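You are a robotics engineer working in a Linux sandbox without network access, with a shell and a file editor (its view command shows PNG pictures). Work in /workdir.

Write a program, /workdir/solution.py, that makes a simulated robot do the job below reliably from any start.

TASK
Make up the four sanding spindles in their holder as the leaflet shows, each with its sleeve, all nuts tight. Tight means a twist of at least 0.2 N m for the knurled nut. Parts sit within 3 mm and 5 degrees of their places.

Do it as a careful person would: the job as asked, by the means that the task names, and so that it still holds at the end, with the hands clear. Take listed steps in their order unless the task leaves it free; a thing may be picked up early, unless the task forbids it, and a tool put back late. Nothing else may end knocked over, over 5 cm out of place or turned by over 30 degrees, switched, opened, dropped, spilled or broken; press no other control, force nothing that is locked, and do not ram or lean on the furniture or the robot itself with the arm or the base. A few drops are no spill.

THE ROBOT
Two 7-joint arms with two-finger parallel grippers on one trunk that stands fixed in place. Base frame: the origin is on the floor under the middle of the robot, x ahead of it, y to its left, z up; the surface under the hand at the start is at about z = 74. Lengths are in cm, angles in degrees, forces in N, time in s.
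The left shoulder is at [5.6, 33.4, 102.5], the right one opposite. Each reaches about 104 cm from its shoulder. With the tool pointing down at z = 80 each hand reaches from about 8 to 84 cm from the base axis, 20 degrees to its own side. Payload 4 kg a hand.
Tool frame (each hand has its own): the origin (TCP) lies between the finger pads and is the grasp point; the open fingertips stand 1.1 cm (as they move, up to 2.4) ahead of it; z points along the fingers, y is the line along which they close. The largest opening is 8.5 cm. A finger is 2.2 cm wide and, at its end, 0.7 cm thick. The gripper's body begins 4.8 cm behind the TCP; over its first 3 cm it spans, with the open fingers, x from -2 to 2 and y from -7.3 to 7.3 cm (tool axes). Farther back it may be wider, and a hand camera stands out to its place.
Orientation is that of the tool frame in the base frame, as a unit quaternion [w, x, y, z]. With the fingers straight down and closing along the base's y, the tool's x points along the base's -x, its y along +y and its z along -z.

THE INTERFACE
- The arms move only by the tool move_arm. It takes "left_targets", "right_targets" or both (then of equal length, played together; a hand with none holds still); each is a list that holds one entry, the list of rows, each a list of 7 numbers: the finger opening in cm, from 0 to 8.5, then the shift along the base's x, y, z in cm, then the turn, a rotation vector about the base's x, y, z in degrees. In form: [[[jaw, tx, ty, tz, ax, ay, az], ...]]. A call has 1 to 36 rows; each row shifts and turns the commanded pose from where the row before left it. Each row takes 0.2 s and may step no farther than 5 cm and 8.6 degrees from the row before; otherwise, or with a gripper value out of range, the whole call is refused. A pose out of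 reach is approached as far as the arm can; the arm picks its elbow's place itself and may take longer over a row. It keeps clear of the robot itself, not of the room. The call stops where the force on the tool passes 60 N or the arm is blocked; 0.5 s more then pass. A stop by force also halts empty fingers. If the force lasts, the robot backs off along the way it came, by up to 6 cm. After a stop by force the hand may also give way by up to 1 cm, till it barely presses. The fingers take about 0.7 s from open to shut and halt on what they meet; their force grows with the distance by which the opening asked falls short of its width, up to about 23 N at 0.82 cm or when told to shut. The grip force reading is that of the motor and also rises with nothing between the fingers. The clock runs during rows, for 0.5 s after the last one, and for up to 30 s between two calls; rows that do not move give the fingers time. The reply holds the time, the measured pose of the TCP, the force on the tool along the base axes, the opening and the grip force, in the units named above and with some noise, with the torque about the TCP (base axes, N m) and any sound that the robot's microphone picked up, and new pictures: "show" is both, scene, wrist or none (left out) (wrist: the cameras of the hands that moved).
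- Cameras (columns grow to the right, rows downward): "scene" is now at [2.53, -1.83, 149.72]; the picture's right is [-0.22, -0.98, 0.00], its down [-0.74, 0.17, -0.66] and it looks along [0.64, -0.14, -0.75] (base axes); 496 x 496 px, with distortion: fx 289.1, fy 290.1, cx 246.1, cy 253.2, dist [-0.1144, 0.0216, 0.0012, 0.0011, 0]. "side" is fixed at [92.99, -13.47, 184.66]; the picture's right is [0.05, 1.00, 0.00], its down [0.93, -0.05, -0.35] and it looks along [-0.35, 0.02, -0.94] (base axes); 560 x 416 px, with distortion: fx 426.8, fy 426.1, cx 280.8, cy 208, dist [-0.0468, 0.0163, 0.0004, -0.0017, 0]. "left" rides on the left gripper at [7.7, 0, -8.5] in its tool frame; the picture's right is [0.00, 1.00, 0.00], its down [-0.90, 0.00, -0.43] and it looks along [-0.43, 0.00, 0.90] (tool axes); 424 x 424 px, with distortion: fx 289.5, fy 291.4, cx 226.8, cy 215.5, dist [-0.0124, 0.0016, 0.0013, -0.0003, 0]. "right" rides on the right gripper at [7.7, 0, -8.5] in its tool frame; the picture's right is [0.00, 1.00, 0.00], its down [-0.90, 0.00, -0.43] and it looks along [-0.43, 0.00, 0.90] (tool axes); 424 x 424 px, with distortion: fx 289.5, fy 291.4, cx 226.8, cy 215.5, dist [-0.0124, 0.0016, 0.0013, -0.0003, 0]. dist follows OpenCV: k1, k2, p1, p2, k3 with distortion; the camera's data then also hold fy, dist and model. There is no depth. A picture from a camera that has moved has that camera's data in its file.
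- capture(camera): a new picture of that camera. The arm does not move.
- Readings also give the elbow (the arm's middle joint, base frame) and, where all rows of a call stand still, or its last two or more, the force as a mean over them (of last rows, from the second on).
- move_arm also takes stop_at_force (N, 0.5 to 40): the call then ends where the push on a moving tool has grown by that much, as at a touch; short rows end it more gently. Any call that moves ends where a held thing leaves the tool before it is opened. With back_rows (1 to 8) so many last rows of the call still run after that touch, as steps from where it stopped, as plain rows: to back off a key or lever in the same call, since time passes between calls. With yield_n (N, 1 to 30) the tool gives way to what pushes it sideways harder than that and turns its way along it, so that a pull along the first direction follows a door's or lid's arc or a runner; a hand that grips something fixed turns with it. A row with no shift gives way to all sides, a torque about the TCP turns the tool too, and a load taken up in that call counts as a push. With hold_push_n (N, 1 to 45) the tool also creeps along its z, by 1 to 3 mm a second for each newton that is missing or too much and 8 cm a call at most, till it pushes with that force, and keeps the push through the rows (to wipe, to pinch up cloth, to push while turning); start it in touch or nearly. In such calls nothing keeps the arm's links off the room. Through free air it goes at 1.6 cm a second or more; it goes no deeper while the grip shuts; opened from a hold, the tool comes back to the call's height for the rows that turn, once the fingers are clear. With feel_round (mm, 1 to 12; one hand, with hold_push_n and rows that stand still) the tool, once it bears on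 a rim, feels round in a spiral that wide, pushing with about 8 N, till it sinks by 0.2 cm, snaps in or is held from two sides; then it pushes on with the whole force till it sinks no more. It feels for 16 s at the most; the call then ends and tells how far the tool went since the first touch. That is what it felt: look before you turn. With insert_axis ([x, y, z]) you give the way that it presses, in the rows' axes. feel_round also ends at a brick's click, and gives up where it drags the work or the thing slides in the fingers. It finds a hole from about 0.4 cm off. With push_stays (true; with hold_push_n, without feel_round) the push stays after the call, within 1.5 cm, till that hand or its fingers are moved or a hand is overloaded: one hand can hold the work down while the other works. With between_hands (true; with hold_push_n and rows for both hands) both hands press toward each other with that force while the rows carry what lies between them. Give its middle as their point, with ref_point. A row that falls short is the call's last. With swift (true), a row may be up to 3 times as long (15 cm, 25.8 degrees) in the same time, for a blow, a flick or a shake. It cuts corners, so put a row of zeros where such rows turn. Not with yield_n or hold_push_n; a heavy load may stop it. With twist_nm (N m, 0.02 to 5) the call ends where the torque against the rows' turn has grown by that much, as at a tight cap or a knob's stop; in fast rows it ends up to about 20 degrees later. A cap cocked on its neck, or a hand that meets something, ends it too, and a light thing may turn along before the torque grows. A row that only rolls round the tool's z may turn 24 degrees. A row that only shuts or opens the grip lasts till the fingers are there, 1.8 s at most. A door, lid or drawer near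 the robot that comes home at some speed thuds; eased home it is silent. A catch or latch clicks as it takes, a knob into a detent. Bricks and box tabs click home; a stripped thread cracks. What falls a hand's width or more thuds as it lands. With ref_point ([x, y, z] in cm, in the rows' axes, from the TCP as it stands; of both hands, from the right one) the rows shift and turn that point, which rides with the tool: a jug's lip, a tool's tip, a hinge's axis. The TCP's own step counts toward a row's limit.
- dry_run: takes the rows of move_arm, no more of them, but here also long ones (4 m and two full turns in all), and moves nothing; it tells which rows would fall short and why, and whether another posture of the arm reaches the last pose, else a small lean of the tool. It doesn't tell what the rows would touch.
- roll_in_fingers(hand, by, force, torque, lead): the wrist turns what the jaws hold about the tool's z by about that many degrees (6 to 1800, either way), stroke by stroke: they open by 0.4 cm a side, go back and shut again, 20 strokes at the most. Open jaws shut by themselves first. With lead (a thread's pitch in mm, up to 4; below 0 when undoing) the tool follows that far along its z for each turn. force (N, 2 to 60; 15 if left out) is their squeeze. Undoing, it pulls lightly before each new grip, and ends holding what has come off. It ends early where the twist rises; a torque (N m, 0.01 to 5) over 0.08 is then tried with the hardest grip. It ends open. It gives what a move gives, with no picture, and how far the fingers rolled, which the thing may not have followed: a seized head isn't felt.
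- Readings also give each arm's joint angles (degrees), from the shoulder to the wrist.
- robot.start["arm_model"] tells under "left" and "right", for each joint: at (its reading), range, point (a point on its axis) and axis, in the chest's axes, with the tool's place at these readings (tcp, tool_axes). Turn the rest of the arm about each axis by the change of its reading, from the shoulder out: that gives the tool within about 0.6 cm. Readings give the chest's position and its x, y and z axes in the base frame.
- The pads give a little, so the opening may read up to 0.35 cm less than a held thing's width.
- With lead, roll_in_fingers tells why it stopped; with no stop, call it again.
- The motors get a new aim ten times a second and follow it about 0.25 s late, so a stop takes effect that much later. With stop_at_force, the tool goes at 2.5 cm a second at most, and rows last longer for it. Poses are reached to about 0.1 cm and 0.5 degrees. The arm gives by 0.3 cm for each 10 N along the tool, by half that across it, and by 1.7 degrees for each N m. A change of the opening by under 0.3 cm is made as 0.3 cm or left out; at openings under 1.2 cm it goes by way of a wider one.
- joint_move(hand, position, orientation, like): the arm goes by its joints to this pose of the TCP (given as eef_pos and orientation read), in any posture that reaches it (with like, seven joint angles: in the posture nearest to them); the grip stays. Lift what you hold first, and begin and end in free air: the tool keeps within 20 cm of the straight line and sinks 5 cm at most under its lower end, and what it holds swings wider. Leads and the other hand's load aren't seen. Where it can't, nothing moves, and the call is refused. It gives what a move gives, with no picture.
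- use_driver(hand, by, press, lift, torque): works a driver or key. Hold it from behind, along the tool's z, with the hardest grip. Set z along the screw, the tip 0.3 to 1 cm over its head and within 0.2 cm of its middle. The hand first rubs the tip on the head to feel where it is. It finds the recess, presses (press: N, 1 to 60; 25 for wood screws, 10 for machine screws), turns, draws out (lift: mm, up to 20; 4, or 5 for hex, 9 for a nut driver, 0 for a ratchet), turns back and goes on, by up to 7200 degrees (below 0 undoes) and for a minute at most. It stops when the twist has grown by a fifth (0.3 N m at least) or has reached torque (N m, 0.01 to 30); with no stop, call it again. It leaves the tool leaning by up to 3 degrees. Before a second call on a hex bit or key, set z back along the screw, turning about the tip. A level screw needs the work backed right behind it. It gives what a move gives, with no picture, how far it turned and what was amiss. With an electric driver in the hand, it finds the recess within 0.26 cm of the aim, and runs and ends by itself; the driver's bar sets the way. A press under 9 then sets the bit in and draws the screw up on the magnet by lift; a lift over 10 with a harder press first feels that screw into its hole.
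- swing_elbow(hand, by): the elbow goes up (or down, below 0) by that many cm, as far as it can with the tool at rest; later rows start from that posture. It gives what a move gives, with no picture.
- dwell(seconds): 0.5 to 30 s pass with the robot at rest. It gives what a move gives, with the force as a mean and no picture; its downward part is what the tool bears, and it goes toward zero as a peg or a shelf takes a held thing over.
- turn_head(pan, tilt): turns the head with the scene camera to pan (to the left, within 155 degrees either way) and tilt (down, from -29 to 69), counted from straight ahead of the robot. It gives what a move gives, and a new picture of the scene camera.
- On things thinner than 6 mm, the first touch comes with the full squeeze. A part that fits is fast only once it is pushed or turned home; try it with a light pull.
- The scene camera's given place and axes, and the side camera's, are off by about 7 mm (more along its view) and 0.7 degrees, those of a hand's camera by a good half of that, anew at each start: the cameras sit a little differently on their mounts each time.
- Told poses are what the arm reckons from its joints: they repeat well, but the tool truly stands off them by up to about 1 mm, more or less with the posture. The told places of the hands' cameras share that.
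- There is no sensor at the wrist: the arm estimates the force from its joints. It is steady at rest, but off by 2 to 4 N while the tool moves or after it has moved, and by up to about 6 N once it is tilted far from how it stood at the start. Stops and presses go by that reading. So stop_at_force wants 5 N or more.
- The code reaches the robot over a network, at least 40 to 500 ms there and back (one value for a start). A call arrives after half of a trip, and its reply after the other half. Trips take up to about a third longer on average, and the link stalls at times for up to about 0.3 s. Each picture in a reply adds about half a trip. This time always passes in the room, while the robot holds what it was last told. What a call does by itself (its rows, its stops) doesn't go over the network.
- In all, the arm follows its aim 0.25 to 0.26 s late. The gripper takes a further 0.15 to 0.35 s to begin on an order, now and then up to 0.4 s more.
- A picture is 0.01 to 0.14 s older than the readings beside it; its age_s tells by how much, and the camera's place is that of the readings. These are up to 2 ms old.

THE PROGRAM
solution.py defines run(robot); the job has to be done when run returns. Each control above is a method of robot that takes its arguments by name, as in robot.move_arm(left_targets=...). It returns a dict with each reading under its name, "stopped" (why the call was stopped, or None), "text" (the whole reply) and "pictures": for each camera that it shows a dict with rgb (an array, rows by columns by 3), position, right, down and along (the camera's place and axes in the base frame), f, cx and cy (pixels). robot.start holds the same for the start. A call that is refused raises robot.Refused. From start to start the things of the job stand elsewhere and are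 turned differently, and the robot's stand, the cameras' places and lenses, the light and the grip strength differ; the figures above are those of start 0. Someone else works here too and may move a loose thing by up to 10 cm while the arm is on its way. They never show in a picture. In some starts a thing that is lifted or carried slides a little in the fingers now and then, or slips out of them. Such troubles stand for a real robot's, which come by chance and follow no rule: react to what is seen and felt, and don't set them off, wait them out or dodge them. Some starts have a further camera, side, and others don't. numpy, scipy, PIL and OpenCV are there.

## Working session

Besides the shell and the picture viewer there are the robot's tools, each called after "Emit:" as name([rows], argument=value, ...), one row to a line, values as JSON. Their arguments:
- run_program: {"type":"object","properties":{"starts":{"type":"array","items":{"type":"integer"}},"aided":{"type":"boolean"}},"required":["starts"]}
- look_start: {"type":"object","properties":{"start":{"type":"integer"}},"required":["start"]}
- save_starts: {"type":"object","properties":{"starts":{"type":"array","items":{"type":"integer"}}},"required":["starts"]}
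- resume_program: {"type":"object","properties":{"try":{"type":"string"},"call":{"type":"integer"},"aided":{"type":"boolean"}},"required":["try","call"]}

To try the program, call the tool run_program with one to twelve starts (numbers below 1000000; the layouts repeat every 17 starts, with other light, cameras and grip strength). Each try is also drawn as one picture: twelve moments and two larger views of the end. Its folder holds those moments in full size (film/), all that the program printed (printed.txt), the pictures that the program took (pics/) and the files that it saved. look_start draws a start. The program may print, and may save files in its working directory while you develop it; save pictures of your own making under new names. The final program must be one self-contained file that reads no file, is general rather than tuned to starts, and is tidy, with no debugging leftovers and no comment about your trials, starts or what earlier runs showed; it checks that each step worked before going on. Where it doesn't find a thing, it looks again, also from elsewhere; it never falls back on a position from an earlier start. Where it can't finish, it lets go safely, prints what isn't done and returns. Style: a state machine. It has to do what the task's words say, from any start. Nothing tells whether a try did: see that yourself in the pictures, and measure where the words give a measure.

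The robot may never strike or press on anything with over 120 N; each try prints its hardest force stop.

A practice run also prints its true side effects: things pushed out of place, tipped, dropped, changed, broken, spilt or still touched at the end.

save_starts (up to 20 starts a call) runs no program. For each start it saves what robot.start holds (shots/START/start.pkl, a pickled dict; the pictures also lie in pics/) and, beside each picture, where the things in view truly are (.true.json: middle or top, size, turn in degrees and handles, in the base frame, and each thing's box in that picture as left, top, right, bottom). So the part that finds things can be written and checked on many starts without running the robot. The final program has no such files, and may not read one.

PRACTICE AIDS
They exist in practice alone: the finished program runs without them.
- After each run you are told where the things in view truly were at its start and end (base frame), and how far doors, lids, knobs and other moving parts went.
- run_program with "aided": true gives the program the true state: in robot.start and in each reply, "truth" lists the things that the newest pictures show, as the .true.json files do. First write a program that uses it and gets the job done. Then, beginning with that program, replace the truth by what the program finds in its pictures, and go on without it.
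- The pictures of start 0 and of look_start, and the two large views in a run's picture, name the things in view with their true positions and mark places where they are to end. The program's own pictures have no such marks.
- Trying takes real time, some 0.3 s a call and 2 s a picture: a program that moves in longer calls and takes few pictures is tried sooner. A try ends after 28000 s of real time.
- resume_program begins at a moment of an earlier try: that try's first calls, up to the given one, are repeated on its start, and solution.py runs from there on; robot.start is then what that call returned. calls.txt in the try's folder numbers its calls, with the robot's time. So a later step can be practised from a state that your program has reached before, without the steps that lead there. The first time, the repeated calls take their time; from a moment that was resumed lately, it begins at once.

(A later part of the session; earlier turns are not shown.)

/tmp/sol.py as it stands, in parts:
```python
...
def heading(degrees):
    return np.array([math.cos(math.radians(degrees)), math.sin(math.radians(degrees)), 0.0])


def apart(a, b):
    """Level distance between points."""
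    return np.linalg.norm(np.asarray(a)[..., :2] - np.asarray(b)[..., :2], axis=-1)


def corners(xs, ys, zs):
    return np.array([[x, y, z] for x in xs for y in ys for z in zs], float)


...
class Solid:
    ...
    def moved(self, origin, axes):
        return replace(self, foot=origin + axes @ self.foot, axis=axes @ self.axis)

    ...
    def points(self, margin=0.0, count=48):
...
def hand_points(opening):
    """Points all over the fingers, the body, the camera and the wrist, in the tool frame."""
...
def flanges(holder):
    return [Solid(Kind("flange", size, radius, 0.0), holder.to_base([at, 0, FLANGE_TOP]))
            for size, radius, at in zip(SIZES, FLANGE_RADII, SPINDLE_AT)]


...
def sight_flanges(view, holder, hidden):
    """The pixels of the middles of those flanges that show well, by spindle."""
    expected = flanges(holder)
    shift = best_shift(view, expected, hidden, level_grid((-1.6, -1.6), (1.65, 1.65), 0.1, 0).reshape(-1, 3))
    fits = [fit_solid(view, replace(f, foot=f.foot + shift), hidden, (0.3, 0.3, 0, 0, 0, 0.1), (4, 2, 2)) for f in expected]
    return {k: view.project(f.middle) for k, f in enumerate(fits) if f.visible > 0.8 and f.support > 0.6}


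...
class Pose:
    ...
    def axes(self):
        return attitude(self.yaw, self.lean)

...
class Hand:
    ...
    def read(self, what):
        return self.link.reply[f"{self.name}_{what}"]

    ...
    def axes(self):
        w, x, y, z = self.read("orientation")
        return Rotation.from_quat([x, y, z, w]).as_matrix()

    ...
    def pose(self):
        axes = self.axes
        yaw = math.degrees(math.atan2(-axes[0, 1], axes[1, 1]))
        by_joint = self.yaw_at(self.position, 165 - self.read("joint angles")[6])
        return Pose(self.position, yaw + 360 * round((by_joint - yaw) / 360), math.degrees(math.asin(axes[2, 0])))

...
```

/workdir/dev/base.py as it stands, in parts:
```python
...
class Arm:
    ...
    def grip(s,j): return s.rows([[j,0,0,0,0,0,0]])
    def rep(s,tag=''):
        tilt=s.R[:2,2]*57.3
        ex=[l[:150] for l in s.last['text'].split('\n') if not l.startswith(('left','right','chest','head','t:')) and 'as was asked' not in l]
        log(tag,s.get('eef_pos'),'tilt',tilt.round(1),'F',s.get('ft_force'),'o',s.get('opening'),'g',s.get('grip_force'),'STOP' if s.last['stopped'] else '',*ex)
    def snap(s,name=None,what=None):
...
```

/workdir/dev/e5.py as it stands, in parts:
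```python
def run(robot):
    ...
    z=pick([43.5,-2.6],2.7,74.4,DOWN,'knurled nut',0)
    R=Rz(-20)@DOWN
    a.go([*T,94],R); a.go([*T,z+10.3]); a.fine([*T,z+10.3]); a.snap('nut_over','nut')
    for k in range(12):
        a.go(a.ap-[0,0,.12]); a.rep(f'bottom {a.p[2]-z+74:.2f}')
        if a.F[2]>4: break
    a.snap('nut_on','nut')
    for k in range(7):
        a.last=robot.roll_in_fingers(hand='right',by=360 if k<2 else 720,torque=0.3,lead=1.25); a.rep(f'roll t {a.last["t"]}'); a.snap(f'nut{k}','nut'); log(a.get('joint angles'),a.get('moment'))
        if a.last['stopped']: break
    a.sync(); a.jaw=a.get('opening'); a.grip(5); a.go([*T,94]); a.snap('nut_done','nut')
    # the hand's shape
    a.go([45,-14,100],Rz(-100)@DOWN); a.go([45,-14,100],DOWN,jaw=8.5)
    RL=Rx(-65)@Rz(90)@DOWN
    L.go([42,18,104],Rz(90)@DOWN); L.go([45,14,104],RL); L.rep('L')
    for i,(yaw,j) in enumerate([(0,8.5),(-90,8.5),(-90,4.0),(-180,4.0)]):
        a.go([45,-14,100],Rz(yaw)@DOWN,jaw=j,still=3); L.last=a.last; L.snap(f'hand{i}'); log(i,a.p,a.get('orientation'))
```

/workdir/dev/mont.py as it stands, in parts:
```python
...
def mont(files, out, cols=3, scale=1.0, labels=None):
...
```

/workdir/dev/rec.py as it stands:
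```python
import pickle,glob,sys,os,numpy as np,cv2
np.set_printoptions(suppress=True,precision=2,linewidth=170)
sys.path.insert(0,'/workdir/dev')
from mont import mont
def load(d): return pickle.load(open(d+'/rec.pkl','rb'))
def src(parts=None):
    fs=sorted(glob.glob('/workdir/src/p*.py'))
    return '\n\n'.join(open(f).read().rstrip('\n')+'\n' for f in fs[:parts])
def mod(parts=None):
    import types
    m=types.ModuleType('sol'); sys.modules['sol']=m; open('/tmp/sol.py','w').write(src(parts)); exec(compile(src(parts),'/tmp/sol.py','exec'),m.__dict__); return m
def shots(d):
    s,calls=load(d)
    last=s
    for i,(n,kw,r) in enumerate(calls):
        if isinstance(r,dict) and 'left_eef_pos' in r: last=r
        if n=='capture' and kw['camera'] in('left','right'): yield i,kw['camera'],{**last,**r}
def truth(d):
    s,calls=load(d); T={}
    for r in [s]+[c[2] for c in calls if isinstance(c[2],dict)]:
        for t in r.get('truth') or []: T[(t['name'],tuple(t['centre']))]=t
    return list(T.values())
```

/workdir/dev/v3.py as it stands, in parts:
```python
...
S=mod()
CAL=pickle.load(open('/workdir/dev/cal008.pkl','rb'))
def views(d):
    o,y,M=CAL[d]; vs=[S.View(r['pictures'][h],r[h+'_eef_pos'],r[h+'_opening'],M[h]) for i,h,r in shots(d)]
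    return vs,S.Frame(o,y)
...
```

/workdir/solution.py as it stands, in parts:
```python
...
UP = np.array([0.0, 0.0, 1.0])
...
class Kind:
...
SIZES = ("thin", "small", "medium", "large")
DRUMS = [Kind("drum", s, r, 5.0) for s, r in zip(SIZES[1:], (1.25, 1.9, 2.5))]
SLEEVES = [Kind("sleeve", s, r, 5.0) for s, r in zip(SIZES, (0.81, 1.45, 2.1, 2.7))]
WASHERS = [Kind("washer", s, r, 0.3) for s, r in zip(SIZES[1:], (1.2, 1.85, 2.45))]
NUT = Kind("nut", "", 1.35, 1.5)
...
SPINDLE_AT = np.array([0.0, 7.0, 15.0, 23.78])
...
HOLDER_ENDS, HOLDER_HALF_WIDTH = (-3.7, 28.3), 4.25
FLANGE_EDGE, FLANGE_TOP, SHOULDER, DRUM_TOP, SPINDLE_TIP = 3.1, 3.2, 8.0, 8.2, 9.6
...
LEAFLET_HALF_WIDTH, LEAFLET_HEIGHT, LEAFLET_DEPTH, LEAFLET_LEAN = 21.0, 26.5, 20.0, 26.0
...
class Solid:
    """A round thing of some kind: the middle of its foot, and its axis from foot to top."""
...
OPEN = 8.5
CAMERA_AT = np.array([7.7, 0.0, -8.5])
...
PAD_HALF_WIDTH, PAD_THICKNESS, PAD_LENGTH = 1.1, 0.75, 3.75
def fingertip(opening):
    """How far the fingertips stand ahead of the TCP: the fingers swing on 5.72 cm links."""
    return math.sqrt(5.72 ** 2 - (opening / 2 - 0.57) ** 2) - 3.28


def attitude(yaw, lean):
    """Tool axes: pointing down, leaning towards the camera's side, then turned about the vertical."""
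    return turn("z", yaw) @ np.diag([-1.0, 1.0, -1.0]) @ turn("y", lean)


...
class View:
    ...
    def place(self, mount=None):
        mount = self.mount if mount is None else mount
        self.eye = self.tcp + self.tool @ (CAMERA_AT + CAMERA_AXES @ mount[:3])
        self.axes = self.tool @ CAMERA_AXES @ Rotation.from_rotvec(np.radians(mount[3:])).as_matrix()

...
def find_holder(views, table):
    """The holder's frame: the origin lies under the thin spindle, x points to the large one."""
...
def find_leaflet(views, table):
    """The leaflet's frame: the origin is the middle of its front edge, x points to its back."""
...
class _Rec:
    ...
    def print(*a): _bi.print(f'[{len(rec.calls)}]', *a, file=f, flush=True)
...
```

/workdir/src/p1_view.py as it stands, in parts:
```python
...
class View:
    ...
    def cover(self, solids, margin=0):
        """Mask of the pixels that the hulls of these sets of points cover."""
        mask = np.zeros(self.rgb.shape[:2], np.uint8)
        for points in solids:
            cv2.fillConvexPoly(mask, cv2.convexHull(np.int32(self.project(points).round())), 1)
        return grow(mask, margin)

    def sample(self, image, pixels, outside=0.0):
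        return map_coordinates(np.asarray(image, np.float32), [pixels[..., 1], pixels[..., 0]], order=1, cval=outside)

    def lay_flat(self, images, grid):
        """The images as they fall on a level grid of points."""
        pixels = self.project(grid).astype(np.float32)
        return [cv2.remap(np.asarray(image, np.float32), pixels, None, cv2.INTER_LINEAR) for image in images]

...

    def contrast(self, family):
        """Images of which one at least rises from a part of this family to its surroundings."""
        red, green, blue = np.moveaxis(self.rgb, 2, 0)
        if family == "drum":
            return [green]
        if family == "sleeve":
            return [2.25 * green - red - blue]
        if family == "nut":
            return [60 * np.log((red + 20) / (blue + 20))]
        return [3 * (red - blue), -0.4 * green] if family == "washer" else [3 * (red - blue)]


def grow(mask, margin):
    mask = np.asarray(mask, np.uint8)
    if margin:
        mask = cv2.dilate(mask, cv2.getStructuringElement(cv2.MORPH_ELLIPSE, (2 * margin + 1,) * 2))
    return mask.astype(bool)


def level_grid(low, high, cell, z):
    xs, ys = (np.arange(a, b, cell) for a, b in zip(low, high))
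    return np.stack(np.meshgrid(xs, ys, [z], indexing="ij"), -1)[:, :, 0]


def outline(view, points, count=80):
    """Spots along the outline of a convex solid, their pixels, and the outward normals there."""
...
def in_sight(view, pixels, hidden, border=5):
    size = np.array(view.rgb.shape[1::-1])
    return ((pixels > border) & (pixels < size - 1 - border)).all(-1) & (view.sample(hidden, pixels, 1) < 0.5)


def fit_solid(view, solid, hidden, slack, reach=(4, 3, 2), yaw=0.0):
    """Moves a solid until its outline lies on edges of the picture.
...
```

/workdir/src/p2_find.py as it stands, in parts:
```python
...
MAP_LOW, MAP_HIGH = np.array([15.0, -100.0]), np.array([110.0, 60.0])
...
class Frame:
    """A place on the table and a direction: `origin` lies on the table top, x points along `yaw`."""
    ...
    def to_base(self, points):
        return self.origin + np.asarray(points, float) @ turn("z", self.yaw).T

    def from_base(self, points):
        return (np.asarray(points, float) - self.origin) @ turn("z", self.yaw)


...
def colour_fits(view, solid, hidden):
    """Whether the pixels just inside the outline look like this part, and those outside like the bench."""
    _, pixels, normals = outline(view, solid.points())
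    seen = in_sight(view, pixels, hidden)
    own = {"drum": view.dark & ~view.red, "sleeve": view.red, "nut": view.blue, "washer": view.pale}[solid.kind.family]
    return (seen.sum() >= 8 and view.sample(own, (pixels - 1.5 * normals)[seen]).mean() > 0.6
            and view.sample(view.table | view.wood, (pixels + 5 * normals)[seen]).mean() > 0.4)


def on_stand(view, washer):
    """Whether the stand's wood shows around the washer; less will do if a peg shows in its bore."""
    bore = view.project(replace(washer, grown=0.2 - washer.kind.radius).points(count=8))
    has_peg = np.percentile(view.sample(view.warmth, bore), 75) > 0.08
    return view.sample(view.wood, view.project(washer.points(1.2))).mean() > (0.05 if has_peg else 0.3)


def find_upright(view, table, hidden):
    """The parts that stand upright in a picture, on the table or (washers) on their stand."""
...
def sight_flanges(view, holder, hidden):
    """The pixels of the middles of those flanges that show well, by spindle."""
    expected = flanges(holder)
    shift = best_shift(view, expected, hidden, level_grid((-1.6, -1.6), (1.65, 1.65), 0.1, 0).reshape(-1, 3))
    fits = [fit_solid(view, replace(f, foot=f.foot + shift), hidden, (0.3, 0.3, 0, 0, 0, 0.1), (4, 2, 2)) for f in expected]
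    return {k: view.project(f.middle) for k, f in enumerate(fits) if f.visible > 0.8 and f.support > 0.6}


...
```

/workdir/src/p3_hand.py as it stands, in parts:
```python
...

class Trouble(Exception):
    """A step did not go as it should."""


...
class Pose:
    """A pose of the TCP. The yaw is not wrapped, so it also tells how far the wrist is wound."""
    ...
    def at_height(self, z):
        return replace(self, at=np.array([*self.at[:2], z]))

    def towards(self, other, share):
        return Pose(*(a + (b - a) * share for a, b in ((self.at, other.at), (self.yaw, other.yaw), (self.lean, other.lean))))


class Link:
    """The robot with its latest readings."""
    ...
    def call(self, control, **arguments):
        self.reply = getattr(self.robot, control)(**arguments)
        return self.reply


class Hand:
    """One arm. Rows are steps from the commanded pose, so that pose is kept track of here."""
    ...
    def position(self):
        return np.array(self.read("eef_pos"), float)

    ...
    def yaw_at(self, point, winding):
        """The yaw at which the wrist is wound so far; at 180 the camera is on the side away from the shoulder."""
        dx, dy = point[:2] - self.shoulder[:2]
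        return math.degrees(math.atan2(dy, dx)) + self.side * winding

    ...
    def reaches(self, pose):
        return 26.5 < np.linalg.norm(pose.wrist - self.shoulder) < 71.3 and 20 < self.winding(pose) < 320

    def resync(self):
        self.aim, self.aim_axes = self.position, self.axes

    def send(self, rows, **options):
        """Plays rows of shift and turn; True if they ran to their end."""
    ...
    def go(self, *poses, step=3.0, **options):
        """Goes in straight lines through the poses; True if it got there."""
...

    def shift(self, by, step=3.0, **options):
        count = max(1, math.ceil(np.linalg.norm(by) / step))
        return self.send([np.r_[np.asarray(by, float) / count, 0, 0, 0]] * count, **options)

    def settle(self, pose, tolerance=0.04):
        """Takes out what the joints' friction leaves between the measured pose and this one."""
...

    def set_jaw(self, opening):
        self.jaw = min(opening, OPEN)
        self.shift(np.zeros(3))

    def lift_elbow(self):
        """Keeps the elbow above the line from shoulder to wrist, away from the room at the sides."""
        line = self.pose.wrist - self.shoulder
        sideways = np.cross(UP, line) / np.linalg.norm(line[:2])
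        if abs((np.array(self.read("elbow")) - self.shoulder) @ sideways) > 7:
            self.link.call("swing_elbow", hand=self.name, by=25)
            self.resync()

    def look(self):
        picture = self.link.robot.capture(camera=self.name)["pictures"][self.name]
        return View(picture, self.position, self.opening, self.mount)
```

```bash
cd /workdir && sed -i 's/(0.05 if has_peg else 0.3)/(0.05 if has_peg else 0.18)/' src/p2_find.py && cat > src/p4_scene.py <<'E'
# ---------------------------------------------------------------- what is known of the bench

class Scene:
    """The holder, the leaflet, the parts, and a map of where the table is bare or the stand's board lies."""
    CELL = 0.5

    def __init__(self, holder, leaflet):
        self.holder, self.table = holder, holder.origin[2]
        self.leaflet = leaflet and Frame(np.array([*leaflet.origin[:2], self.table]), leaflet.yaw)
        self.loose, self.mounted = [], []
        self.grid = level_grid(MAP_LOW, MAP_HIGH, self.CELL, self.table)
        self.bare, self.board = np.zeros((2, *self.grid.shape[:2]), bool)
        self.board_gap = np.full(self.board.shape, 99.0)
        # Boxes in the holder's frame: from and to along it, half width, height.
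        self.boxes = [(*HOLDER_ENDS, HOLDER_HALF_WIDTH, 3.1), (HOLDER_ENDS[0] - 2.8, HOLDER_ENDS[1] + 2.8, 1.4, 0.6)]
        self.boxes += [(at - 0.7, at + 0.7, 0.7, SPINDLE_TIP) for at in SPINDLE_AT]

    def fixtures(self):
        hulls = [self.holder.to_base(corners((a, b), (-half, half), (0, top))) for a, b, half, top in self.boxes]
        if self.leaflet:
            span = (-LEAFLET_HALF_WIDTH, LEAFLET_HALF_WIDTH)
            ridge = LEAFLET_HEIGHT * math.tan(math.radians(LEAFLET_LEAN))
            hulls.append(self.leaflet.to_base(np.r_[corners((0, LEAFLET_DEPTH), span, (0,)),
                                                    corners((ridge,), span, (LEAFLET_HEIGHT,))]))
        return hulls + [part.points(0.1) for part in self.mounted]

    def observe(self, view, held=None):
        """Takes in a picture; gives the loose parts that it shows."""
        blind = view.fingers | view.cover([held.points(0.4)] if held else [])
        hidden = blind | view.cover(self.fixtures(), 1)
        shown = find_upright(view, self.table, hidden)
        unseen = []
        for part in self.loose:
            if any(apart(part.middle, new.middle) < part.kind.radius + new.kind.radius - 0.3 for new in shown):
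                continue
            if again := track(view, part, blind):
                shown.append(again)
            elif not has_gone(view, part, hidden):
                unseen.append(part)
        self.loose = shown + unseen
        self.map_ground(view, hidden | view.cover([part.points(0.2) for part in self.loose]))
        return shown

    def map_ground(self, view, hidden):
        below = apart(self.grid, view.eye) < 1.2 * (view.eye[2] - self.table)
        bare = below & (view.lay_flat([view.table & ~hidden], self.grid)[0] > 0.9)
        board = below & (view.lay_flat([view.wood & ~grow(hidden, 6)], self.grid + STAND_BOARD * UP)[0] > 0.9)
        board = cv2.morphologyEx(np.uint8(board), cv2.MORPH_OPEN, np.ones((2, 2))) > 0
        self.bare = (self.bare | bare) & ~board
        self.board = (self.board & ~bare) | board
        self.board_gap = cv2.distanceTransform(np.uint8(~self.board), cv2.DIST_L2, 5) * self.CELL - self.CELL

    def on_map(self, layer, points):
        return map_coordinates(layer, ((points[:, :2] - MAP_LOW) / self.CELL).T, order=1, mode="nearest")

    def gaps(self, points, but=None):
        """How far each point is from the things on the table, but for one part."""
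        u, v, height = self.holder.from_base(points).T
        gaps = [np.max([a - u, u - b, np.abs(v) - half, height - top], axis=0) for a, b, half, top in self.boxes]
        gaps.append(np.maximum(self.on_map(self.board_gap, points), height - STAND_BOARD))
        gaps += [part.gap(points) for part in self.loose + self.mounted if part is not but]
        if self.leaflet:
            u, v, _ = self.leaflet.from_base(points).T
            cos, sin, _ = heading(LEAFLET_LEAN)
            gaps.append(np.max([height * sin - u * cos, u - LEAFLET_DEPTH, np.abs(v) - LEAFLET_HALF_WIDTH,
                                height - LEAFLET_HEIGHT], axis=0) - 1.0)
        return np.min(gaps, axis=0)

    def clearance(self, pose, points, but=None):
        """The least gap of points that ride with the tool."""
        return self.gaps(pose.at + points @ pose.axes.T, but).min()

    def free_spots(self, near):
        """Places on the bare table with room around them, the roomy and the near ones first."""
        bare = cv2.morphologyEx(np.uint8(self.bare), cv2.MORPH_CLOSE, np.ones((5, 5)))
        spots = self.grid[::4, ::4].reshape(-1, 3)
        room = np.minimum(self.on_map(cv2.distanceTransform(bare, cv2.DIST_L2, 5) * self.CELL, spots), self.gaps(spots))
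        order = np.argsort(0.06 * apart(spots, near) - np.minimum(room, 8))
        return spots[order[room[order] > 4]]
E
cat >> src/p2_find.py <<'E'


def track(view, part, hidden):
    """The part where a picture shows it close to its known place, else None."""
    fitted = fit_solid(view, replace(part, grown=0.0), hidden, (0.3, 0.3, 0, 0, 0, 0.1))
    good = fitted.support > 0.75 and fitted.visible > 0.55 and abs(fitted.grown) < 0.13
    return fitted if good and colour_fits(view, fitted, hidden) else None


def has_gone(view, part, hidden):
    """Whether a picture shows the part's place without it."""
    _, pixels, normals = outline(view, part.points())
    seen = in_sight(view, pixels, hidden)
    inside = np.r_[(pixels - 2 * normals)[seen], (pixels - 4 * normals)[seen]]
    return seen.mean() > 0.6 and view.sample(view.colour_of(part.kind.family), inside).mean() < 0.2
E
python3 - <<'E'
p='/workdir/src/p2_find.py'; s=open(p).read()
s=s.replace('''    own = {"drum": view.dark & ~view.red, "sleeve": view.red, "nut": view.blue, "washer": view.pale}[solid.kind.family]
''','''    own = view.colour_of(solid.kind.family)
''')
s=s.replace("if f.visible > 0.8 and f.support > 0.6}","if f.visible > 0.8 and f.support > 0.6}")
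open(p,'w').write(s)
p='/workdir/src/p1_view.py'; s=open(p).read()
s=s.replace('''    def contrast(self, family):''','''    def colour_of(self, family):
        return {"drum": self.dark & ~self.red, "sleeve": self.red, "nut": self.blue, "washer": self.pale}[family]

    def contrast(self, family):''')
open(p,'w').write(s)
E
```

```text
(no output)
```

```bash
cd /workdir && python3 - <<'E'
p='src/p3_hand.py'; s=open(p).read()
s=s.replace('''    def resync(self):''','''    def within_reach(self, pose):
        """The pose, with the least change of lean that brings it into reach."""
        leaning = (replace(pose, lean=pose.lean + change) for change in sorted(range(-40, 41, 4), key=abs))
        return next((other for other in leaning if self.reaches(other)), pose)

    def yaw_along(self, yaw, point):
        """That one of the yaws along a line at which the wrist is wound most comfortably."""
        return yaw + 180 * round((self.yaw_at(point, 150) - yaw) / 180)

    def resync(self):''')
s=s.replace('''    def shift(self, by''','''    def must_go(self, *poses, **options):
        if not self.go(*poses, **options):
            raise Trouble(f"the {self.name} hand stopped: {self.link.reply['stopped'] or 'out of reach'}")

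    def shift(self, by''')
s=s.replace('''    def set_jaw(self''','''    def touch_down(self, depth, step):
        """Goes down by this much at most; True if it met something. A stop that doesn't repeat was noise."""
        bottom, last = self.aim[2] - depth, np.inf
        while not self.shift((bottom - self.aim[2]) * UP, step, stop_at_force=TOUCH):
            if self.aim[2] > last - 0.1 or self.aim[2] <= bottom:
                return True
            last, step = self.aim[2], min(step, 0.1)
        return False

    def set_jaw(self''')
s=s.replace('''class Trouble(Exception):''','''TOUCH = 6.0     # N


class Trouble(Exception):''')
open(p,'w').write(s)
E
cat > src/p5_plan.py <<'E'
# ---------------------------------------------------------------- planning

TRAVEL = 17.0           # height of the TCP over the table while it crosses the bench
OVERVIEW = 32.0
TIP_OVER_FOOT = {"drum": 2.3, "sleeve": 2.3, "washer": -0.2, "nut": 0.45}
PARKING = {"left": (28.0, 29.0, 110.0), "right": (30.0, -45.0, 110.0)}
INBOARD = 39.0          # the hand keeps to the right of this y if it can: the room at the left isn't seen


@dataclass
class Grip:
    """A way to take a part."""
    hand: Hand
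    part: Solid
    pose: Pose
    opening: float
    cost: float = 0.0


def grip_pose(part, yaw, lean, table):
    """The pose at which the shut fingers hold an upright part by its sides."""
    sin = math.sin(math.radians(lean))
    back = PAD_HALF_WIDTH * min(2 * sin, 0.6)
    floor = table + (0.05 if part.kind.family == "washer" else 0.35) + (PAD_HALF_WIDTH - back) * sin
    tips = np.array([*part.foot[:2], max(part.foot[2] + TIP_OVER_FOOT[part.kind.family], floor)])
    return Pose(tips - attitude(yaw, lean) @ [-back, 0, fingertip(2 * part.kind.radius)], yaw, lean)


def carrying_pose(held, foot, yaw):
    """The pose at which a held part, given in the tool frame, stands upright on this point."""
    lean = math.degrees(math.atan2(held.axis[0], -held.axis[2]))
    return Pose(foot - attitude(yaw, lean) @ held.foot, yaw, lean)


def can_work(hand, pose, table):
    """Whether the hand can go straight down to this pose, clear of the other one in its parking place."""
    other = PARKING["right" if hand.name == "left" else "left"]
    return (hand.reaches(pose) and hand.reaches(pose.at_height(table + TRAVEL))
            and min(apart(pose.at, other), apart(pose.wrist, other)) > 22)


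def plan_grip(scene, part, hand, leans, winding):
    """The grip of this hand with room for the fingers and a free view, near this winding; else None."""
    grips = []
    for spare in (1.6, 0.9):
        opening = 2 * part.kind.radius + spare
        points = hand_points(opening)
        for lean in leans:
            for wound in range(50, 300, 10):
                pose = grip_pose(part, hand.yaw_at(part.foot, wound), lean, scene.table)
                if not can_work(hand, pose, scene.table):
                    continue
                room = scene.clearance(pose, points, part)
                if room > 0.35:
                    eye = pose.at + 5 * UP + pose.axes @ CAMERA_AT
                    sight = scene.gaps(np.linspace(part.middle + 1.5 * UP, eye, 30), part).min() - part.kind.radius
                    outboard = (pose.at + points @ pose.axes.T)[:, 1].max() - INBOARD
                    cost = (lean / 20 + abs(wound - winding) / 120 + 2 * max(0, 1.5 - room) + max(0, -sight) / 2
                            + max(0, outboard))
                    grips.append(Grip(hand, part, pose, opening, cost))
        if grips:
            return min(grips, key=lambda grip: grip.cost)
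    return None


def plan_route(scene, hand, start, end):
    """Waypoints between two poses at the height of travel; they draw back if the leaflet is in the way."""
    points = hand_points(OPEN)[::3]

    def drawn_back(pose):
        return Pose(np.array([48.0, *pose.at[1:]]), pose.yaw, pose.lean)

    def passable(route):
        poses = [a.towards(b, share) for a, b in zip([start] + route, route) for share in np.linspace(0.05, 0.95, 12)]
        return all(hand.reaches(pose) and scene.clearance(pose, points) > 0.5 for pose in poses)

    middle = start.towards(end, 0.5)
    near_start, near_end = (hand.within_reach(drawn_back(replace(middle, at=pose.at))) for pose in (start, end))
    routes = [end], [near_start, end], [near_end, end], [near_start, near_end, end]
    return next((route for route in routes if passable(route)), routes[-1])
E
cat > src/p6_job.py <<'E'
# ---------------------------------------------------------------- the job

TABLE = 74.0
SOFT_SQUEEZE = 0.32     # a harder grip cracks a sleeve and closes a drum's bore
NUT_TORQUE, THREAD_LEAD = 0.3, 1.25
SETBACKS_PER_STEP = 8


class State(Enum):
    SURVEY = auto()
    CALIBRATE = auto()
    NEXT_STEP = auto()
    CHOOSE = auto()
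    SEARCH = auto()
    APPROACH = auto()
    GRASP = auto()
    SET_DOWN = auto()
    ALIGN = auto()
    FIT = auto()
    TIGHTEN = auto()
    CHECK = auto()
    RECOVER = auto()
    FINISH = auto()
    END = auto()


@dataclass(eq=False)
class Step:
    """One part to be put on one spindle."""
    kind: Kind
    spindle: int
    setbacks: int = 0
    done: bool = False

    def __str__(self):
        return f"{self.kind} on the {SIZES[self.spindle]} spindle"


class Job:
    """The state machine: each state is the method of its name, which gives the next state."""

    def __init__(self, robot):
        self.link = Link(robot)
        self.left, self.right = Hand(self.link, "left"), Hand(self.link, "right")
        self.steps = [Step(kind, SIZES.index(kind.size)) for kind in DRUMS + SLEEVES + WASHERS]
        self.steps += [Step(NUT, spindle) for spindle in range(4)]
        self.views = []         # the pictures of the survey
        self.scene = None
        self.stations = []      # for each spindle: the hand that fits its parts, its yaw, and where it sees the axis
        self.step = self.grip = None
        self.hand = self.right  # the hand at work
        self.held = None        # the part in its fingers, in the tool frame
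        self.viewpoints = []    # from where the step's part is still to be looked for

    def run(self):
        state = State.SURVEY
        while state is not State.END:
            try:
                state = getattr(self, state.name.lower())()
            except (Trouble, self.link.robot.Refused) as trouble:
                print(f"{self.step or 'getting ready'}: {trouble}")
                state = self.after_trouble(state)

    def after_trouble(self, state):
        if state is State.FINISH:
            return State.END
        if self.step is None:
            return State.FINISH
        self.step.setbacks += 1
        return State.RECOVER if self.step.setbacks <= SETBACKS_PER_STEP + 2 else State.FINISH

    # ---- moving about and looking

    @property
    def table(self):
        return self.scene.table if self.scene else TABLE

    def use(self, hand):
        if hand is not self.hand:
            self.park()
            self.hand = hand

    def park(self):
        self.travel(Pose(np.array(PARKING[self.hand.name]), 180 * self.hand.side))

    def rise(self):
        pose = self.hand.pose
        if pose.at[2] < self.table + TRAVEL - 0.5:
            self.hand.must_go(self.hand.within_reach(pose.at_height(self.table + TRAVEL)), step=1.5)

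    def travel(self, goal):
        """Crosses the bench at a safe height, to the goal or to a place above it."""
        hand = self.hand
        self.rise()
        start, end = hand.pose, hand.within_reach(goal.at_height(max(goal.at[2], self.table + TRAVEL)))
        for waypoint in plan_route(self.scene, hand, start, end) if self.scene else [end]:
            legs = 1 + int(abs(waypoint.yaw - start.yaw) / 120)
            for leg in range(1, legs + 1):
                hand.must_go(start.towards(waypoint, leg / legs))
                hand.lift_elbow()
            start = waypoint

    def overview(self, x, y):
        """The hand and pose that look straight down on a place from high up."""
        hand = self.left if y > 0 else self.right
        return hand, Pose(np.array([x, y, self.table + OVERVIEW]), 180 * hand.side, 28)

    def look_from(self, hand, pose):
        self.use(hand)
        self.travel(pose)
        return hand.look()

    def further_viewpoints(self):
        places = [(42, y) for y in (-12, -36, -60)] + [(72, y) for y in (-60, -36, -12, 6, 24)]
        places += [(58, 22), (42, 22), (42, 2), (58, 2), (58, -12), (58, -36), (58, -60)]
        return [self.overview(x, y) for x, y in places]

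    def viewpoints_around(self, place):
        """Close views of a place from several sides."""
        hand = min((self.left, self.right), key=lambda hand: apart(hand.shoulder, place))
        at = np.array([*place[:2], self.table + TRAVEL + 5])
        poses = [hand.within_reach(Pose(at, hand.yaw_at(at, winding), 10)) for winding in (180, 250, 110)]
        return [(hand, pose) for pose in poses if hand.reaches(pose) and self.scene.clearance(pose, hand_points(OPEN)) > 1]

    def free_spot(self, near, suits):
        spot = next((spot for spot in self.scene.free_spots(near) if suits(spot)), None)
        if spot is None:
            raise Trouble("no free place on the table")
        return spot

    # ---- getting ready

    def survey(self):
        """Looks over the bench with both hand cameras, and finds the holder and the leaflet."""
        self.hand = self.left
        for x, y in ((58, 22), (58, 2), (58, -12), (58, -36), (58, -60)):
            if y == 22:
                self.right.must_go(self.overview(58, -60)[1])
            self.views.append(self.look_from(*self.overview(x, y)))
        others = iter(self.further_viewpoints())
        while (holder := find_holder(self.views, TABLE)) is None:
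            viewpoint = next(others, None)
            if viewpoint is None:
                raise Trouble("the holder is not to be seen")
            self.views.append(self.look_from(*viewpoint))
        self.rebuild_scene(holder)
        return State.CALIBRATE

    def rebuild_scene(self, holder):
        self.scene = Scene(holder, find_leaflet(self.views, holder.origin[2]))
        for view in self.views:
            self.scene.observe(view)

    def calibrate(self):
        """Feels the table's height, and sights the flanges from all sides to correct holder and cameras."""
        holder = Frame(np.array([*self.scene.holder.origin[:2], self.feel_table()]), self.scene.holder.yaw)
        for hand, along in ((self.left, 4), (self.right, 12)):
            at = holder.to_base([along, 0, TRAVEL + 1])
            for winding in (220, 290, 130, 45):
                pose = hand.within_reach(Pose(at, hand.yaw_at(at, winding)))
                if hand.reaches(pose) and self.scene.clearance(pose, hand_points(OPEN)) > 1:
                    self.views.append(self.look_from(hand, pose))
        for _ in range(2):
            sightings = [(view, seen) for view in self.views if (seen := sight_flanges(view, holder, view.fingers))]
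            if len(sightings) < 3:
                raise Trouble("the holder's flanges are not to be seen")
            holder = calibrate(sightings, holder, 0.04)
            for view in self.views:
                view.place()
        self.rebuild_scene(holder)
        self.stations = [self.sight_spindle(spindle) for spindle in range(4)]
        return State.NEXT_STEP

    def feel_table(self):
        hand = self.hand

        def over(spot):
            return Pose(spot + (fingertip(3.0) + 3) * UP, hand.yaw_at(spot, 180))

        pose = over(self.free_spot(self.scene.holder.to_base([12, -12, 0]), lambda spot: can_work(hand, over(spot), TABLE)))
        hand.jaw = 3.0
        self.travel(pose)
        hand.must_go(pose, stop_at_force=2 * TOUCH)
        if not hand.touch_down(6, 0.15):
            raise Trouble("the table is not to be felt")
        height = hand.position[2] - fingertip(hand.opening)
        self.rise()
        hand.jaw = OPEN
        return height

    def sight_spindle(self, spindle):
        """Measures a spindle's place in the posture in which parts are put on it."""
        flange = flanges(self.scene.holder)[spindle]
        at = flange.foot + (TRAVEL - 2 - FLANGE_TOP) * UP
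        poses = {hand: Pose(at, hand.yaw_along(self.scene.holder.yaw, at)) for hand in (self.right, self.left)}
        hand = next((hand for hand in poses if can_work(hand, poses[hand], self.table)),
                    min(poses, key=lambda hand: apart(hand.shoulder, at)))
        self.use(hand)
        self.travel(poses[hand])
        hand.must_go(poses[hand])
        view = hand.look()
        hidden = view.fingers | view.cover([Solid(Kind("spindle", "", 0.65, 6.4), flange.foot).points()], 2)
        seen = fit_solid(view, flange, hidden, (0.15, 0.15, 0, 0, 0, 0.05))
        axis = seen.foot if seen.support > 0.7 and apart(seen.foot, flange.foot) < 0.25 else flange.foot
        return hand, poses[hand].yaw, axis - FLANGE_TOP * UP

    # ---- fetching a part

    def next_step(self):
        """Takes up the first step that is neither done nor given up, and needs none that was given up."""
        given_up = {step.spindle for step in self.steps if not step.done and step.setbacks > SETBACKS_PER_STEP}
        self.step = next((step for step in self.steps if not step.done and step.spindle not in given_up), None)
        self.viewpoints = self.further_viewpoints()
        return State.CHOOSE if self.step else State.FINISH

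    def choose(self):
        """Chooses part, hand and grip: if it can, so that the part goes straight to its spindle."""
        parts = [part for part in self.scene.loose if part.kind == self.step.kind]
        winding = (170, 250, 100)[self.step.setbacks % 3]
        fitter = self.stations[self.step.spindle][0]
        grips = [plan_grip(self.scene, part, fitter, [0], winding) for part in parts]
        if not any(grips):
            grips = [plan_grip(self.scene, part, hand, range(0, 50, 10), winding)
                     for part in parts for hand in (self.left, self.right)]
        if not any(grips):
            return State.SEARCH
        self.grip = min(filter(None, grips), key=lambda grip: grip.cost - 10 * grip.part.support)
        return State.APPROACH

    def search(self):
        if not self.viewpoints:
            print(f"{self.step}: found no such part within reach")
            self.step.setbacks = SETBACKS_PER_STEP + 1
            return State.NEXT_STEP
        self.hand.jaw = OPEN
        self.scene.observe(self.look_from(*self.viewpoints.pop(0)))
        return State.CHOOSE

    def approach(self):
        """Comes down over the part in two stages, and measures it anew at each."""
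        hand = self.grip.hand
        self.use(hand)
        self.rise()
        hand.jaw = self.grip.opening
        self.travel(self.grip.pose)
        self.confirm_part()
        part, pose = self.grip.part, self.grip.pose
        hand.must_go(pose.at_height(pose.at[2] + part.kind.height - TIP_OVER_FOOT[part.kind.family] + 2.5), step=1.5)
        self.confirm_part()
        return State.GRASP

    def confirm_part(self):
        old, pose = self.grip.part, self.grip.pose
        shown = self.scene.observe(self.hand.look())
        part = next((part for part in shown if part.kind == old.kind and apart(part.foot, old.foot) < 1.5), None)
        if part is None:
            self.scene.loose = [other for other in self.scene.loose if other is not old]
            self.viewpoints = self.viewpoints_around(old.foot) + self.further_viewpoints()
            raise Trouble("the part is not where it was seen")
        self.grip = replace(self.grip, part=part, pose=grip_pose(part, pose.yaw, pose.lean, self.table))
        if self.scene.clearance(self.grip.pose, hand_points(self.grip.opening), part) < 0.15:
            raise Trouble("something is in the fingers' way")

    def grasp(self):
        """Shuts the fingers on the part, and measures how it sits in them."""
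        hand, part, pose = self.hand, self.grip.part, self.grip.pose
        width = 2 * part.kind.radius
        hand.must_go(pose.at_height(hand.aim[2]))
        if part.kind.family == "washer" and part.foot[2] < self.table + 1:
            hand.must_go(pose.at_height(pose.at[2] + 0.2), step=0.5, stop_at_force=1.5 * TOUCH)
            if not hand.touch_down(1.2, 0.08):
                raise Trouble("the table is not to be felt")
            pose = pose.at_height(hand.position[2] + (fingertip(width) - fingertip(hand.opening)) * pose.axes[:, 2] @ -UP)
            hand.must_go(pose)
        else:
            hand.must_go(pose, step=0.5, stop_at_force=1.5 * TOUCH)
            hand.settle(pose)
        hand.set_jaw(width - SOFT_SQUEEZE if part.kind.family in ("drum", "sleeve") else 0.0)
        if not self.grips(part.kind):
            raise Trouble(f"the fingers shut to {hand.opening:.2f} cm, not on the part")
        self.hold(part)
        self.hold(self.measure_held(hand.look(), (0.2, 0.1, 0, 0, 0, 0.08)))
        self.scene.loose.remove(part)
        self.viewpoints = self.further_viewpoints()
        direct = hand is self.stations[self.step.spindle][0] and pose.lean == 0
        return State.ALIGN if direct else State.SET_DOWN

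    def grips(self, kind):
        return abs(self.hand.opening - 2 * kind.radius) < 0.3 and self.hand.read("grip_force") > 1.5

    def hold(self, part):
        axes = self.hand.axes
        self.held = part.moved(-axes.T @ self.hand.position, axes.T)

    @property
    def carried(self):
        """The held part in the base frame."""
        return self.held.moved(self.hand.position, self.hand.axes)

    def measure_held(self, view, slack):
        alike = [part.points(0.1) for part in self.scene.mounted if part.kind.family == self.held.kind.family]
        part = fit_solid(view, self.carried, view.fingers | view.cover(alike), slack, (6, 3, 2), self.hand.pose.yaw)
        if part.support < 0.5:
            raise Trouble("the part does not sit in the fingers as it should")
        return part

    def set_down(self):
        """Stands the part on a free spot from which the fitting hand can take it upright."""
        hand, kind = self.hand, self.held.kind
        fitter, _, axis = self.stations[self.step.spindle]
        points = hand_points(2 * kind.radius + 1.6)

        def over(spot):
            return carrying_pose(self.held, spot, hand.yaw_at(spot, 180))

        def suits(spot):
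            return (can_work(hand, over(spot), self.table) and self.scene.clearance(over(spot), points) > 1.5
                    and apart(spot, PARKING["left"]) > 25 and apart(spot, fitter.shoulder) < 64
                    and plan_grip(self.scene, Solid(kind, spot), fitter, [0], 170))

        spot = self.free_spot(axis, suits)
        self.travel(over(spot))
        self.scene.observe(hand.look(), self.carried)
        if not suits(spot):
            raise Trouble("the spot is not free any more")
        hand.must_go(over(spot + 3 * UP), step=1.5)
        hand.must_go(over(spot + 1 * UP), step=0.5, stop_at_force=1.5 * TOUCH)
        hand.touch_down(1.5, 0.12)
        self.scene.loose.append(Solid(kind, np.array([*self.carried.foot[:2], self.table]), support=1.0))
        self.let_go()
        return State.CHOOSE

    def let_go(self):
        self.hand.set_jaw(self.hand.opening + 1.4)
        self.held = None
        self.rise()

    # ---- putting it on

    def align(self):
        """Brings the part over its spindle, as it sits in the fingers now."""
        hand, (_, yaw, axis) = self.hand, self.stations[self.step.spindle]
        above = axis + (SPINDLE_TIP + 1.2) * UP
        self.travel(carrying_pose(self.held, above, yaw))
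        hand.must_go(carrying_pose(self.held, above, yaw), step=1.0)
        part = self.measure_held(hand.look(), (0.3, 0.05, 0.02, 0, 3, 0.02))
        if apart(part.foot, self.carried.foot) > 0.2 or part.tilt > 4:
            raise Trouble("the part has slid in the fingers")
        pose = carrying_pose(self.held, above - 0.6 * UP, yaw)
        hand.must_go(pose, step=0.3)
        hand.settle(pose)
        return State.FIT

    def foot_height(self):
        return self.carried.foot[2] - self.table

    def fit(self):
        """Lowers the part on to its seat; a nut only on to the start of the thread."""
        hand, family = self.hand, self.step.kind.family
        rest = {"washer": DRUM_TOP - TIP_OVER_FOOT["washer"], "nut": SPINDLE_TIP - 0.28}.get(family, FLANGE_TOP)
        step, tolerance = (0.06, 0.16) if family == "nut" else (0.2, 0.35)
        for _ in range(3):
            hand.touch_down(self.foot_height() - rest + 0.4, step)
            if not self.grips(self.step.kind):
                raise Trouble("the part has left the fingers")
            if self.foot_height() < rest + tolerance:
                break
            hand.send([np.zeros(6)] * 2, hold_push_n=7, feel_round=3)
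            hand.resync()
        else:
            raise Trouble("the part does not go on")
        if family == "nut":
            return State.TIGHTEN
        self.let_go()
        return State.CHECK

    def tighten(self):
        """Runs the nut down its thread until the twist has risen to the torque."""
        hand, top, rolled = self.hand, self.hand.position[2], 0.0
        self.held = None
        while True:
            reply = self.link.call("roll_in_fingers", hand=hand.name, by=720, torque=NUT_TORQUE, lead=THREAD_LEAD)
            rolled += reply["fingers rolled"]
            hand.resync()
            hand.jaw = max(hand.opening, 4.0)
            if reply["stopped"] or rolled > 3200:
                break
        if "torque asked for" not in (reply["stopped"] or "") or top - hand.position[2] < 0.5:
            raise Trouble(f"the nut did not run down tight: {reply['stopped']}")
        self.let_go()
        return State.CHECK

    def check(self):
        """Looks whether the part sits on its seat."""
        hand, yaw, axis = self.stations[self.step.spindle]
        kind = self.step.kind
        hand.jaw = OPEN
        view = self.look_from(hand, Pose(axis + TRAVEL * UP, yaw))
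        seat = Solid(kind, axis + SEATS[kind.family] * UP)
        part = fit_solid(view, seat, view.fingers, (0.06, 0.06, 0.4, 0, 0, 0.05), (5, 3, 2))
        if part.support < 0.6 or abs(part.foot[2] - seat.foot[2]) > 0.3:
            raise Trouble("the part is not on its seat")
        self.scene.mounted.append(seat)
        self.scene.observe(view)
        self.step.done = True
        return State.NEXT_STEP

    # ---- after a setback, and at the end

    def recover(self):
        hand = self.hand
        hand.resync()
        if self.held and not self.grips(self.held.kind):
            self.held = None
            self.viewpoints = self.viewpoints_around(hand.position) + self.further_viewpoints()
        if self.held:
            self.rise()
            return State.SET_DOWN
        hand.set_jaw(max(hand.jaw, self.grip.opening if self.grip else OPEN))
        self.rise()
        return State.CHOOSE if self.step.setbacks <= SETBACKS_PER_STEP else State.NEXT_STEP

    def finish(self):
        undone = [str(step) for step in self.steps if not step.done]
        print("Not done: " + "; ".join(undone) if undone else "All four spindles are made up and their nuts are tight.")
        self.hand.resync()
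        if self.held:
            self.hand.touch_down(self.foot_height() + 0.5, 0.3)
            self.let_go()
        self.park()
        return State.END


def run(robot):
    Job(robot).run()
E
cat > dev/trace.py <<'E'


# ---- development trace
def _wrap(name):
    f = getattr(Job, name)
    def g(self, *a, **k):
        r = f(self, *a, **k); h = self.hand
        np.set_printoptions(suppress=True, precision=2, linewidth=200)
        x = ''
        if name == 'choose' and r is State.APPROACH:
            q = self.grip; x = f'{q.hand.name} {q.part.foot} w{q.hand.winding(q.pose):.0f} l{q.pose.lean} c{q.cost:.1f}'
        elif name == 'next_step': x = f'===== {self.step}'
        elif name == 'calibrate': x = f'{self.scene.holder} ' + ' '.join(f'{s[0].name[0]}{s[2][:2]}' for s in self.stations) + f' loose {len(self.scene.loose)}'
        elif name == 'measure_held':
            c = self.carried; x = f'{r.foot} d{h.axes.T @ (r.foot - c.foot)} tilt {r.tilt:.1f} g{r.grown:.2f} s{r.support:.2f} v{r.visible:.2f} o{h.opening} gf{h.read("grip_force")}'
        else: x = f'{h.name} {h.position} F{h.read("ft_force")}' + (f' foot {self.foot_height():.2f}' if self.held else '')
        print(f't{self.link.reply["t"]:.0f} {name}', x); return r
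    setattr(Job, name, g)
for _n in [s.name.lower() for s in State if s is not State.END] + ['measure_held']: _wrap(_n)
_lg = Job.let_go
def _let_go(self):
    if self.held: print(f'   let go at {self.foot_height():.2f} F{self.hand.read("ft_force")}')
    _lg(self)
Job.let_go = _let_go
E
cat > dev/build.sh <<'E'
cd /workdir; (python3 -c "import sys; sys.path.insert(0,'dev'); from rec import *; print(src(),end='')"; for f in "$@"; do cat dev/$f.py; done) > solution.py; python3 -m pyflakes solution.py 2>/dev/null; python3 -c "import solution"; wc -l solution.py
E
sh dev/build.sh trace hook
```

```text
1367 solution.py
```

```bash
cd /workdir && python3 - <<'E'
p='src/p6_job.py'; s=open(p).read()
s=s.replace('''        self.hand = self.left
        for x, y in ((58, 22), (58, 2), (58, -12), (58, -36), (58, -60)):
            if y == 22:
                self.right.must_go(self.overview(58, -60)[1])
            self.views.append(self.look_from(*self.overview(x, y)))
''','''        for y in (-12, -36, -60, 22, 2):
            self.views.append(self.look_from(*self.overview(58, y)))
''')
s=s.replace("self.hand = self.right  # the hand at work","self.hand = self.left   # the hand at work; the other one is parked")
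s=s.replace('''        holder = Frame(np.array([*self.scene.holder.origin[:2], self.feel_table()]), self.scene.holder.yaw)
''','''        holder = self.scene.holder
''')
s=s.replace('''        for _ in range(2):
            sightings''','''        holder = Frame(np.array([*holder.origin[:2], self.feel_table()]), holder.yaw)
        for _ in range(2):
            sightings''')
s=s.replace('"""Feels the table\'s height, and sights the flanges from all sides to correct holder and cameras."""','"""Sights the flanges from all sides and feels the table\'s height, to correct holder and cameras."""')
open(p,'w').write(s)
E
cat > dev/v7.py <<'E'
from v3 import *
class FL:
    def __init__(s,r): s.reply=r
def work(d):
    vs,H=views(d); st,_=load(d); link=FL(st); L,R=S.Hand(link,'left'),S.Hand(link,'right')
    t0=time.process_time(); sc=S.Scene(H,S.find_leaflet(vs,H.origin[2]))
    for v in vs: sc.observe(v)
    t1=time.process_time(); o=[]
    for p in sc.loose:
        g=S.plan_grip(sc,p,R,[0],170)
        if not g:
            gs=[x for h in (L,R) if (x:=S.plan_grip(sc,p,h,range(0,50,10),170))]; g=min(gs,key=lambda g:g.cost) if gs else None
            o.append(f"{p.kind.size[:1]}{p.kind.family[0]}({p.foot[0]:.0f},{p.foot[1]:.0f}):"+(f"{g.hand.name[0]}{g.pose.lean}/{g.hand.winding(g.pose):.0f}/{g.cost:.1f}" if g else 'NONE'))
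        elif g.cost>.7: o.append(f"[{p.kind.size[:1]}{p.kind.family[0]} {g.cost:.1f}]")
    t2=time.process_time(); sp=sc.free_spots(H.to_base([7,0,0]))
    im=np.zeros((*sc.bare.shape,3),np.uint8); im[sc.bare]=120; im[sc.board]=(0,140,255)
    im[sc.gaps(sc.grid.reshape(-1,3)+[0,0,1.1]).reshape(sc.bare.shape)<0]=(255,80,80)
    for s in sp[:10]: cv2.circle(im,tuple(np.int32((s[:2]-S.MAP_LOW)/.5))[::-1],1,(0,255,0),-1)
    return f"{d[-7:]} n{len(sc.loose)} {t1-t0:.0f}s {t2-t1:.0f}s "+' '.join(o),im[::-1,::-1].copy()
if __name__=='__main__':
    from multiprocessing import Pool
    cv2.setNumThreads(1); R=Pool(2).map(work,sorted(CAL))
    for r in R: print(r[0])
    mont([r[1] for r in R],'dev/m.png',3,1.2)
E
python3 dev/v7.py
```

```text
_start1 n14 3s 2s md(78,-30):r10/170/0.5 n(75,-24):r10/200/2.9 n(76,-6):r20/190/3.0 n(86,9):l30/170/1.5 mw(69,11):l0/150/0.6 sw(70,17):l0/140/1.0 ss(76,-42):r10/170/0.5 lw(71,23):l0/230/0.5 ld(84,-66):r30/170/1.5
start10 n14 2s 2s sd(77,-36):r10/170/0.5 [md 1.3] n(75,-3):l20/170/1.0 mw(67,8):l0/160/0.5 sw(67,14):l0/140/1.0 ts(78,15):l20/170/1.0 lw(68,20):l0/150/0.5
start12 n14 2s 3s n(74,-6):r10/170/0.5 ts(73,2):l20/170/1.0 lw(66,17):l0/160/0.4 mw(66,5):l0/170/0.4 n(60,8):l0/180/0.1 sw(66,10):l0/160/0.9 sd(70,-65):r10/170/0.5
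start13 n13 3s 2s [n 2.8] n(63,13):l0/170/0.0 lw(47,24):l0/150/0.2 n(35,17):l0/170/0.0 sw(46,18):l0/150/1.0 n(66,34):l0/90/0.7
start15 n15 2s 2s n(59,30):l0/170/0.0 n(50,22):l0/170/0.0 mw(70,23):l0/200/0.7 ls(74,-58):r10/170/0.5 lw(76,34):l30/240/2.1 sw(73,28):l0/200/1.0 ts(54,34):l0/90/0.7 sd(85,-75):r40/170/2.0
start16 n14 2s 2s n(73,-5):l20/170/1.0 [n 2.1] ms(79,-50):r20/160/1.1 mw(72,8):l10/170/1.2 sw(71,14):l0/160/0.9 ts(60,15):l0/170/0.0 lw(70,20):l0/170/0.4
_start3 n13 3s 1s n(70,-3):l10/170/0.5 n(66,18):l0/170/0.0 [sw 0.8] n(62,30):l0/170/0.0 lw(54,20):l0/160/0.4
_start5 n14 2s 2s ls(74,-19):r10/170/0.5 n(74,-10):r10/150/0.7 mw(64,10):l0/170/0.4 n(86,8):l40/140/2.9 sw(63,16):l0/150/1.0 lw(62,22):l0/160/0.4
_start6 n14 2s 2s [ts 1.0] ld(81,-35):r20/170/1.0 mw(62,12):l0/170/0.4 sw(60,17):l0/170/0.8 sd(71,-62):r10/170/0.5 lw(57,22):l0/170/0.4 n(77,26):l10/170/0.5
_start7 n14 2s 2s n(76,-11):r10/170/0.5 n(76,-3):l20/170/1.0 ld(76,-47):r10/170/0.5 mw(66,5):l0/160/0.5 n(73,6):l10/180/0.6 lw(66,16):l0/160/0.4 sw(66,10):l0/150/1.0
_start8 n15 2s 2s sd(74,-21):r10/170/0.5 mw(74,4):l20/170/1.7 lw(75,16):l10/150/1.3 sw(75,9):l10/150/1.7 ss(76,-60):r20/170/1.0 n(58,20):l0/170/0.0 ld(68,-72):r10/170/0.5 sw(71,-87):r30/170/1.5
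_start9 n14 2s 1s lw(60,14):l0/140/0.6 n(72,14):l10/170/0.5 [sw 0.8] ts(76,1):l20/160/1.1 n(39,12):l0/170/0.0 ms(76,-63):r20/170/1.0
```

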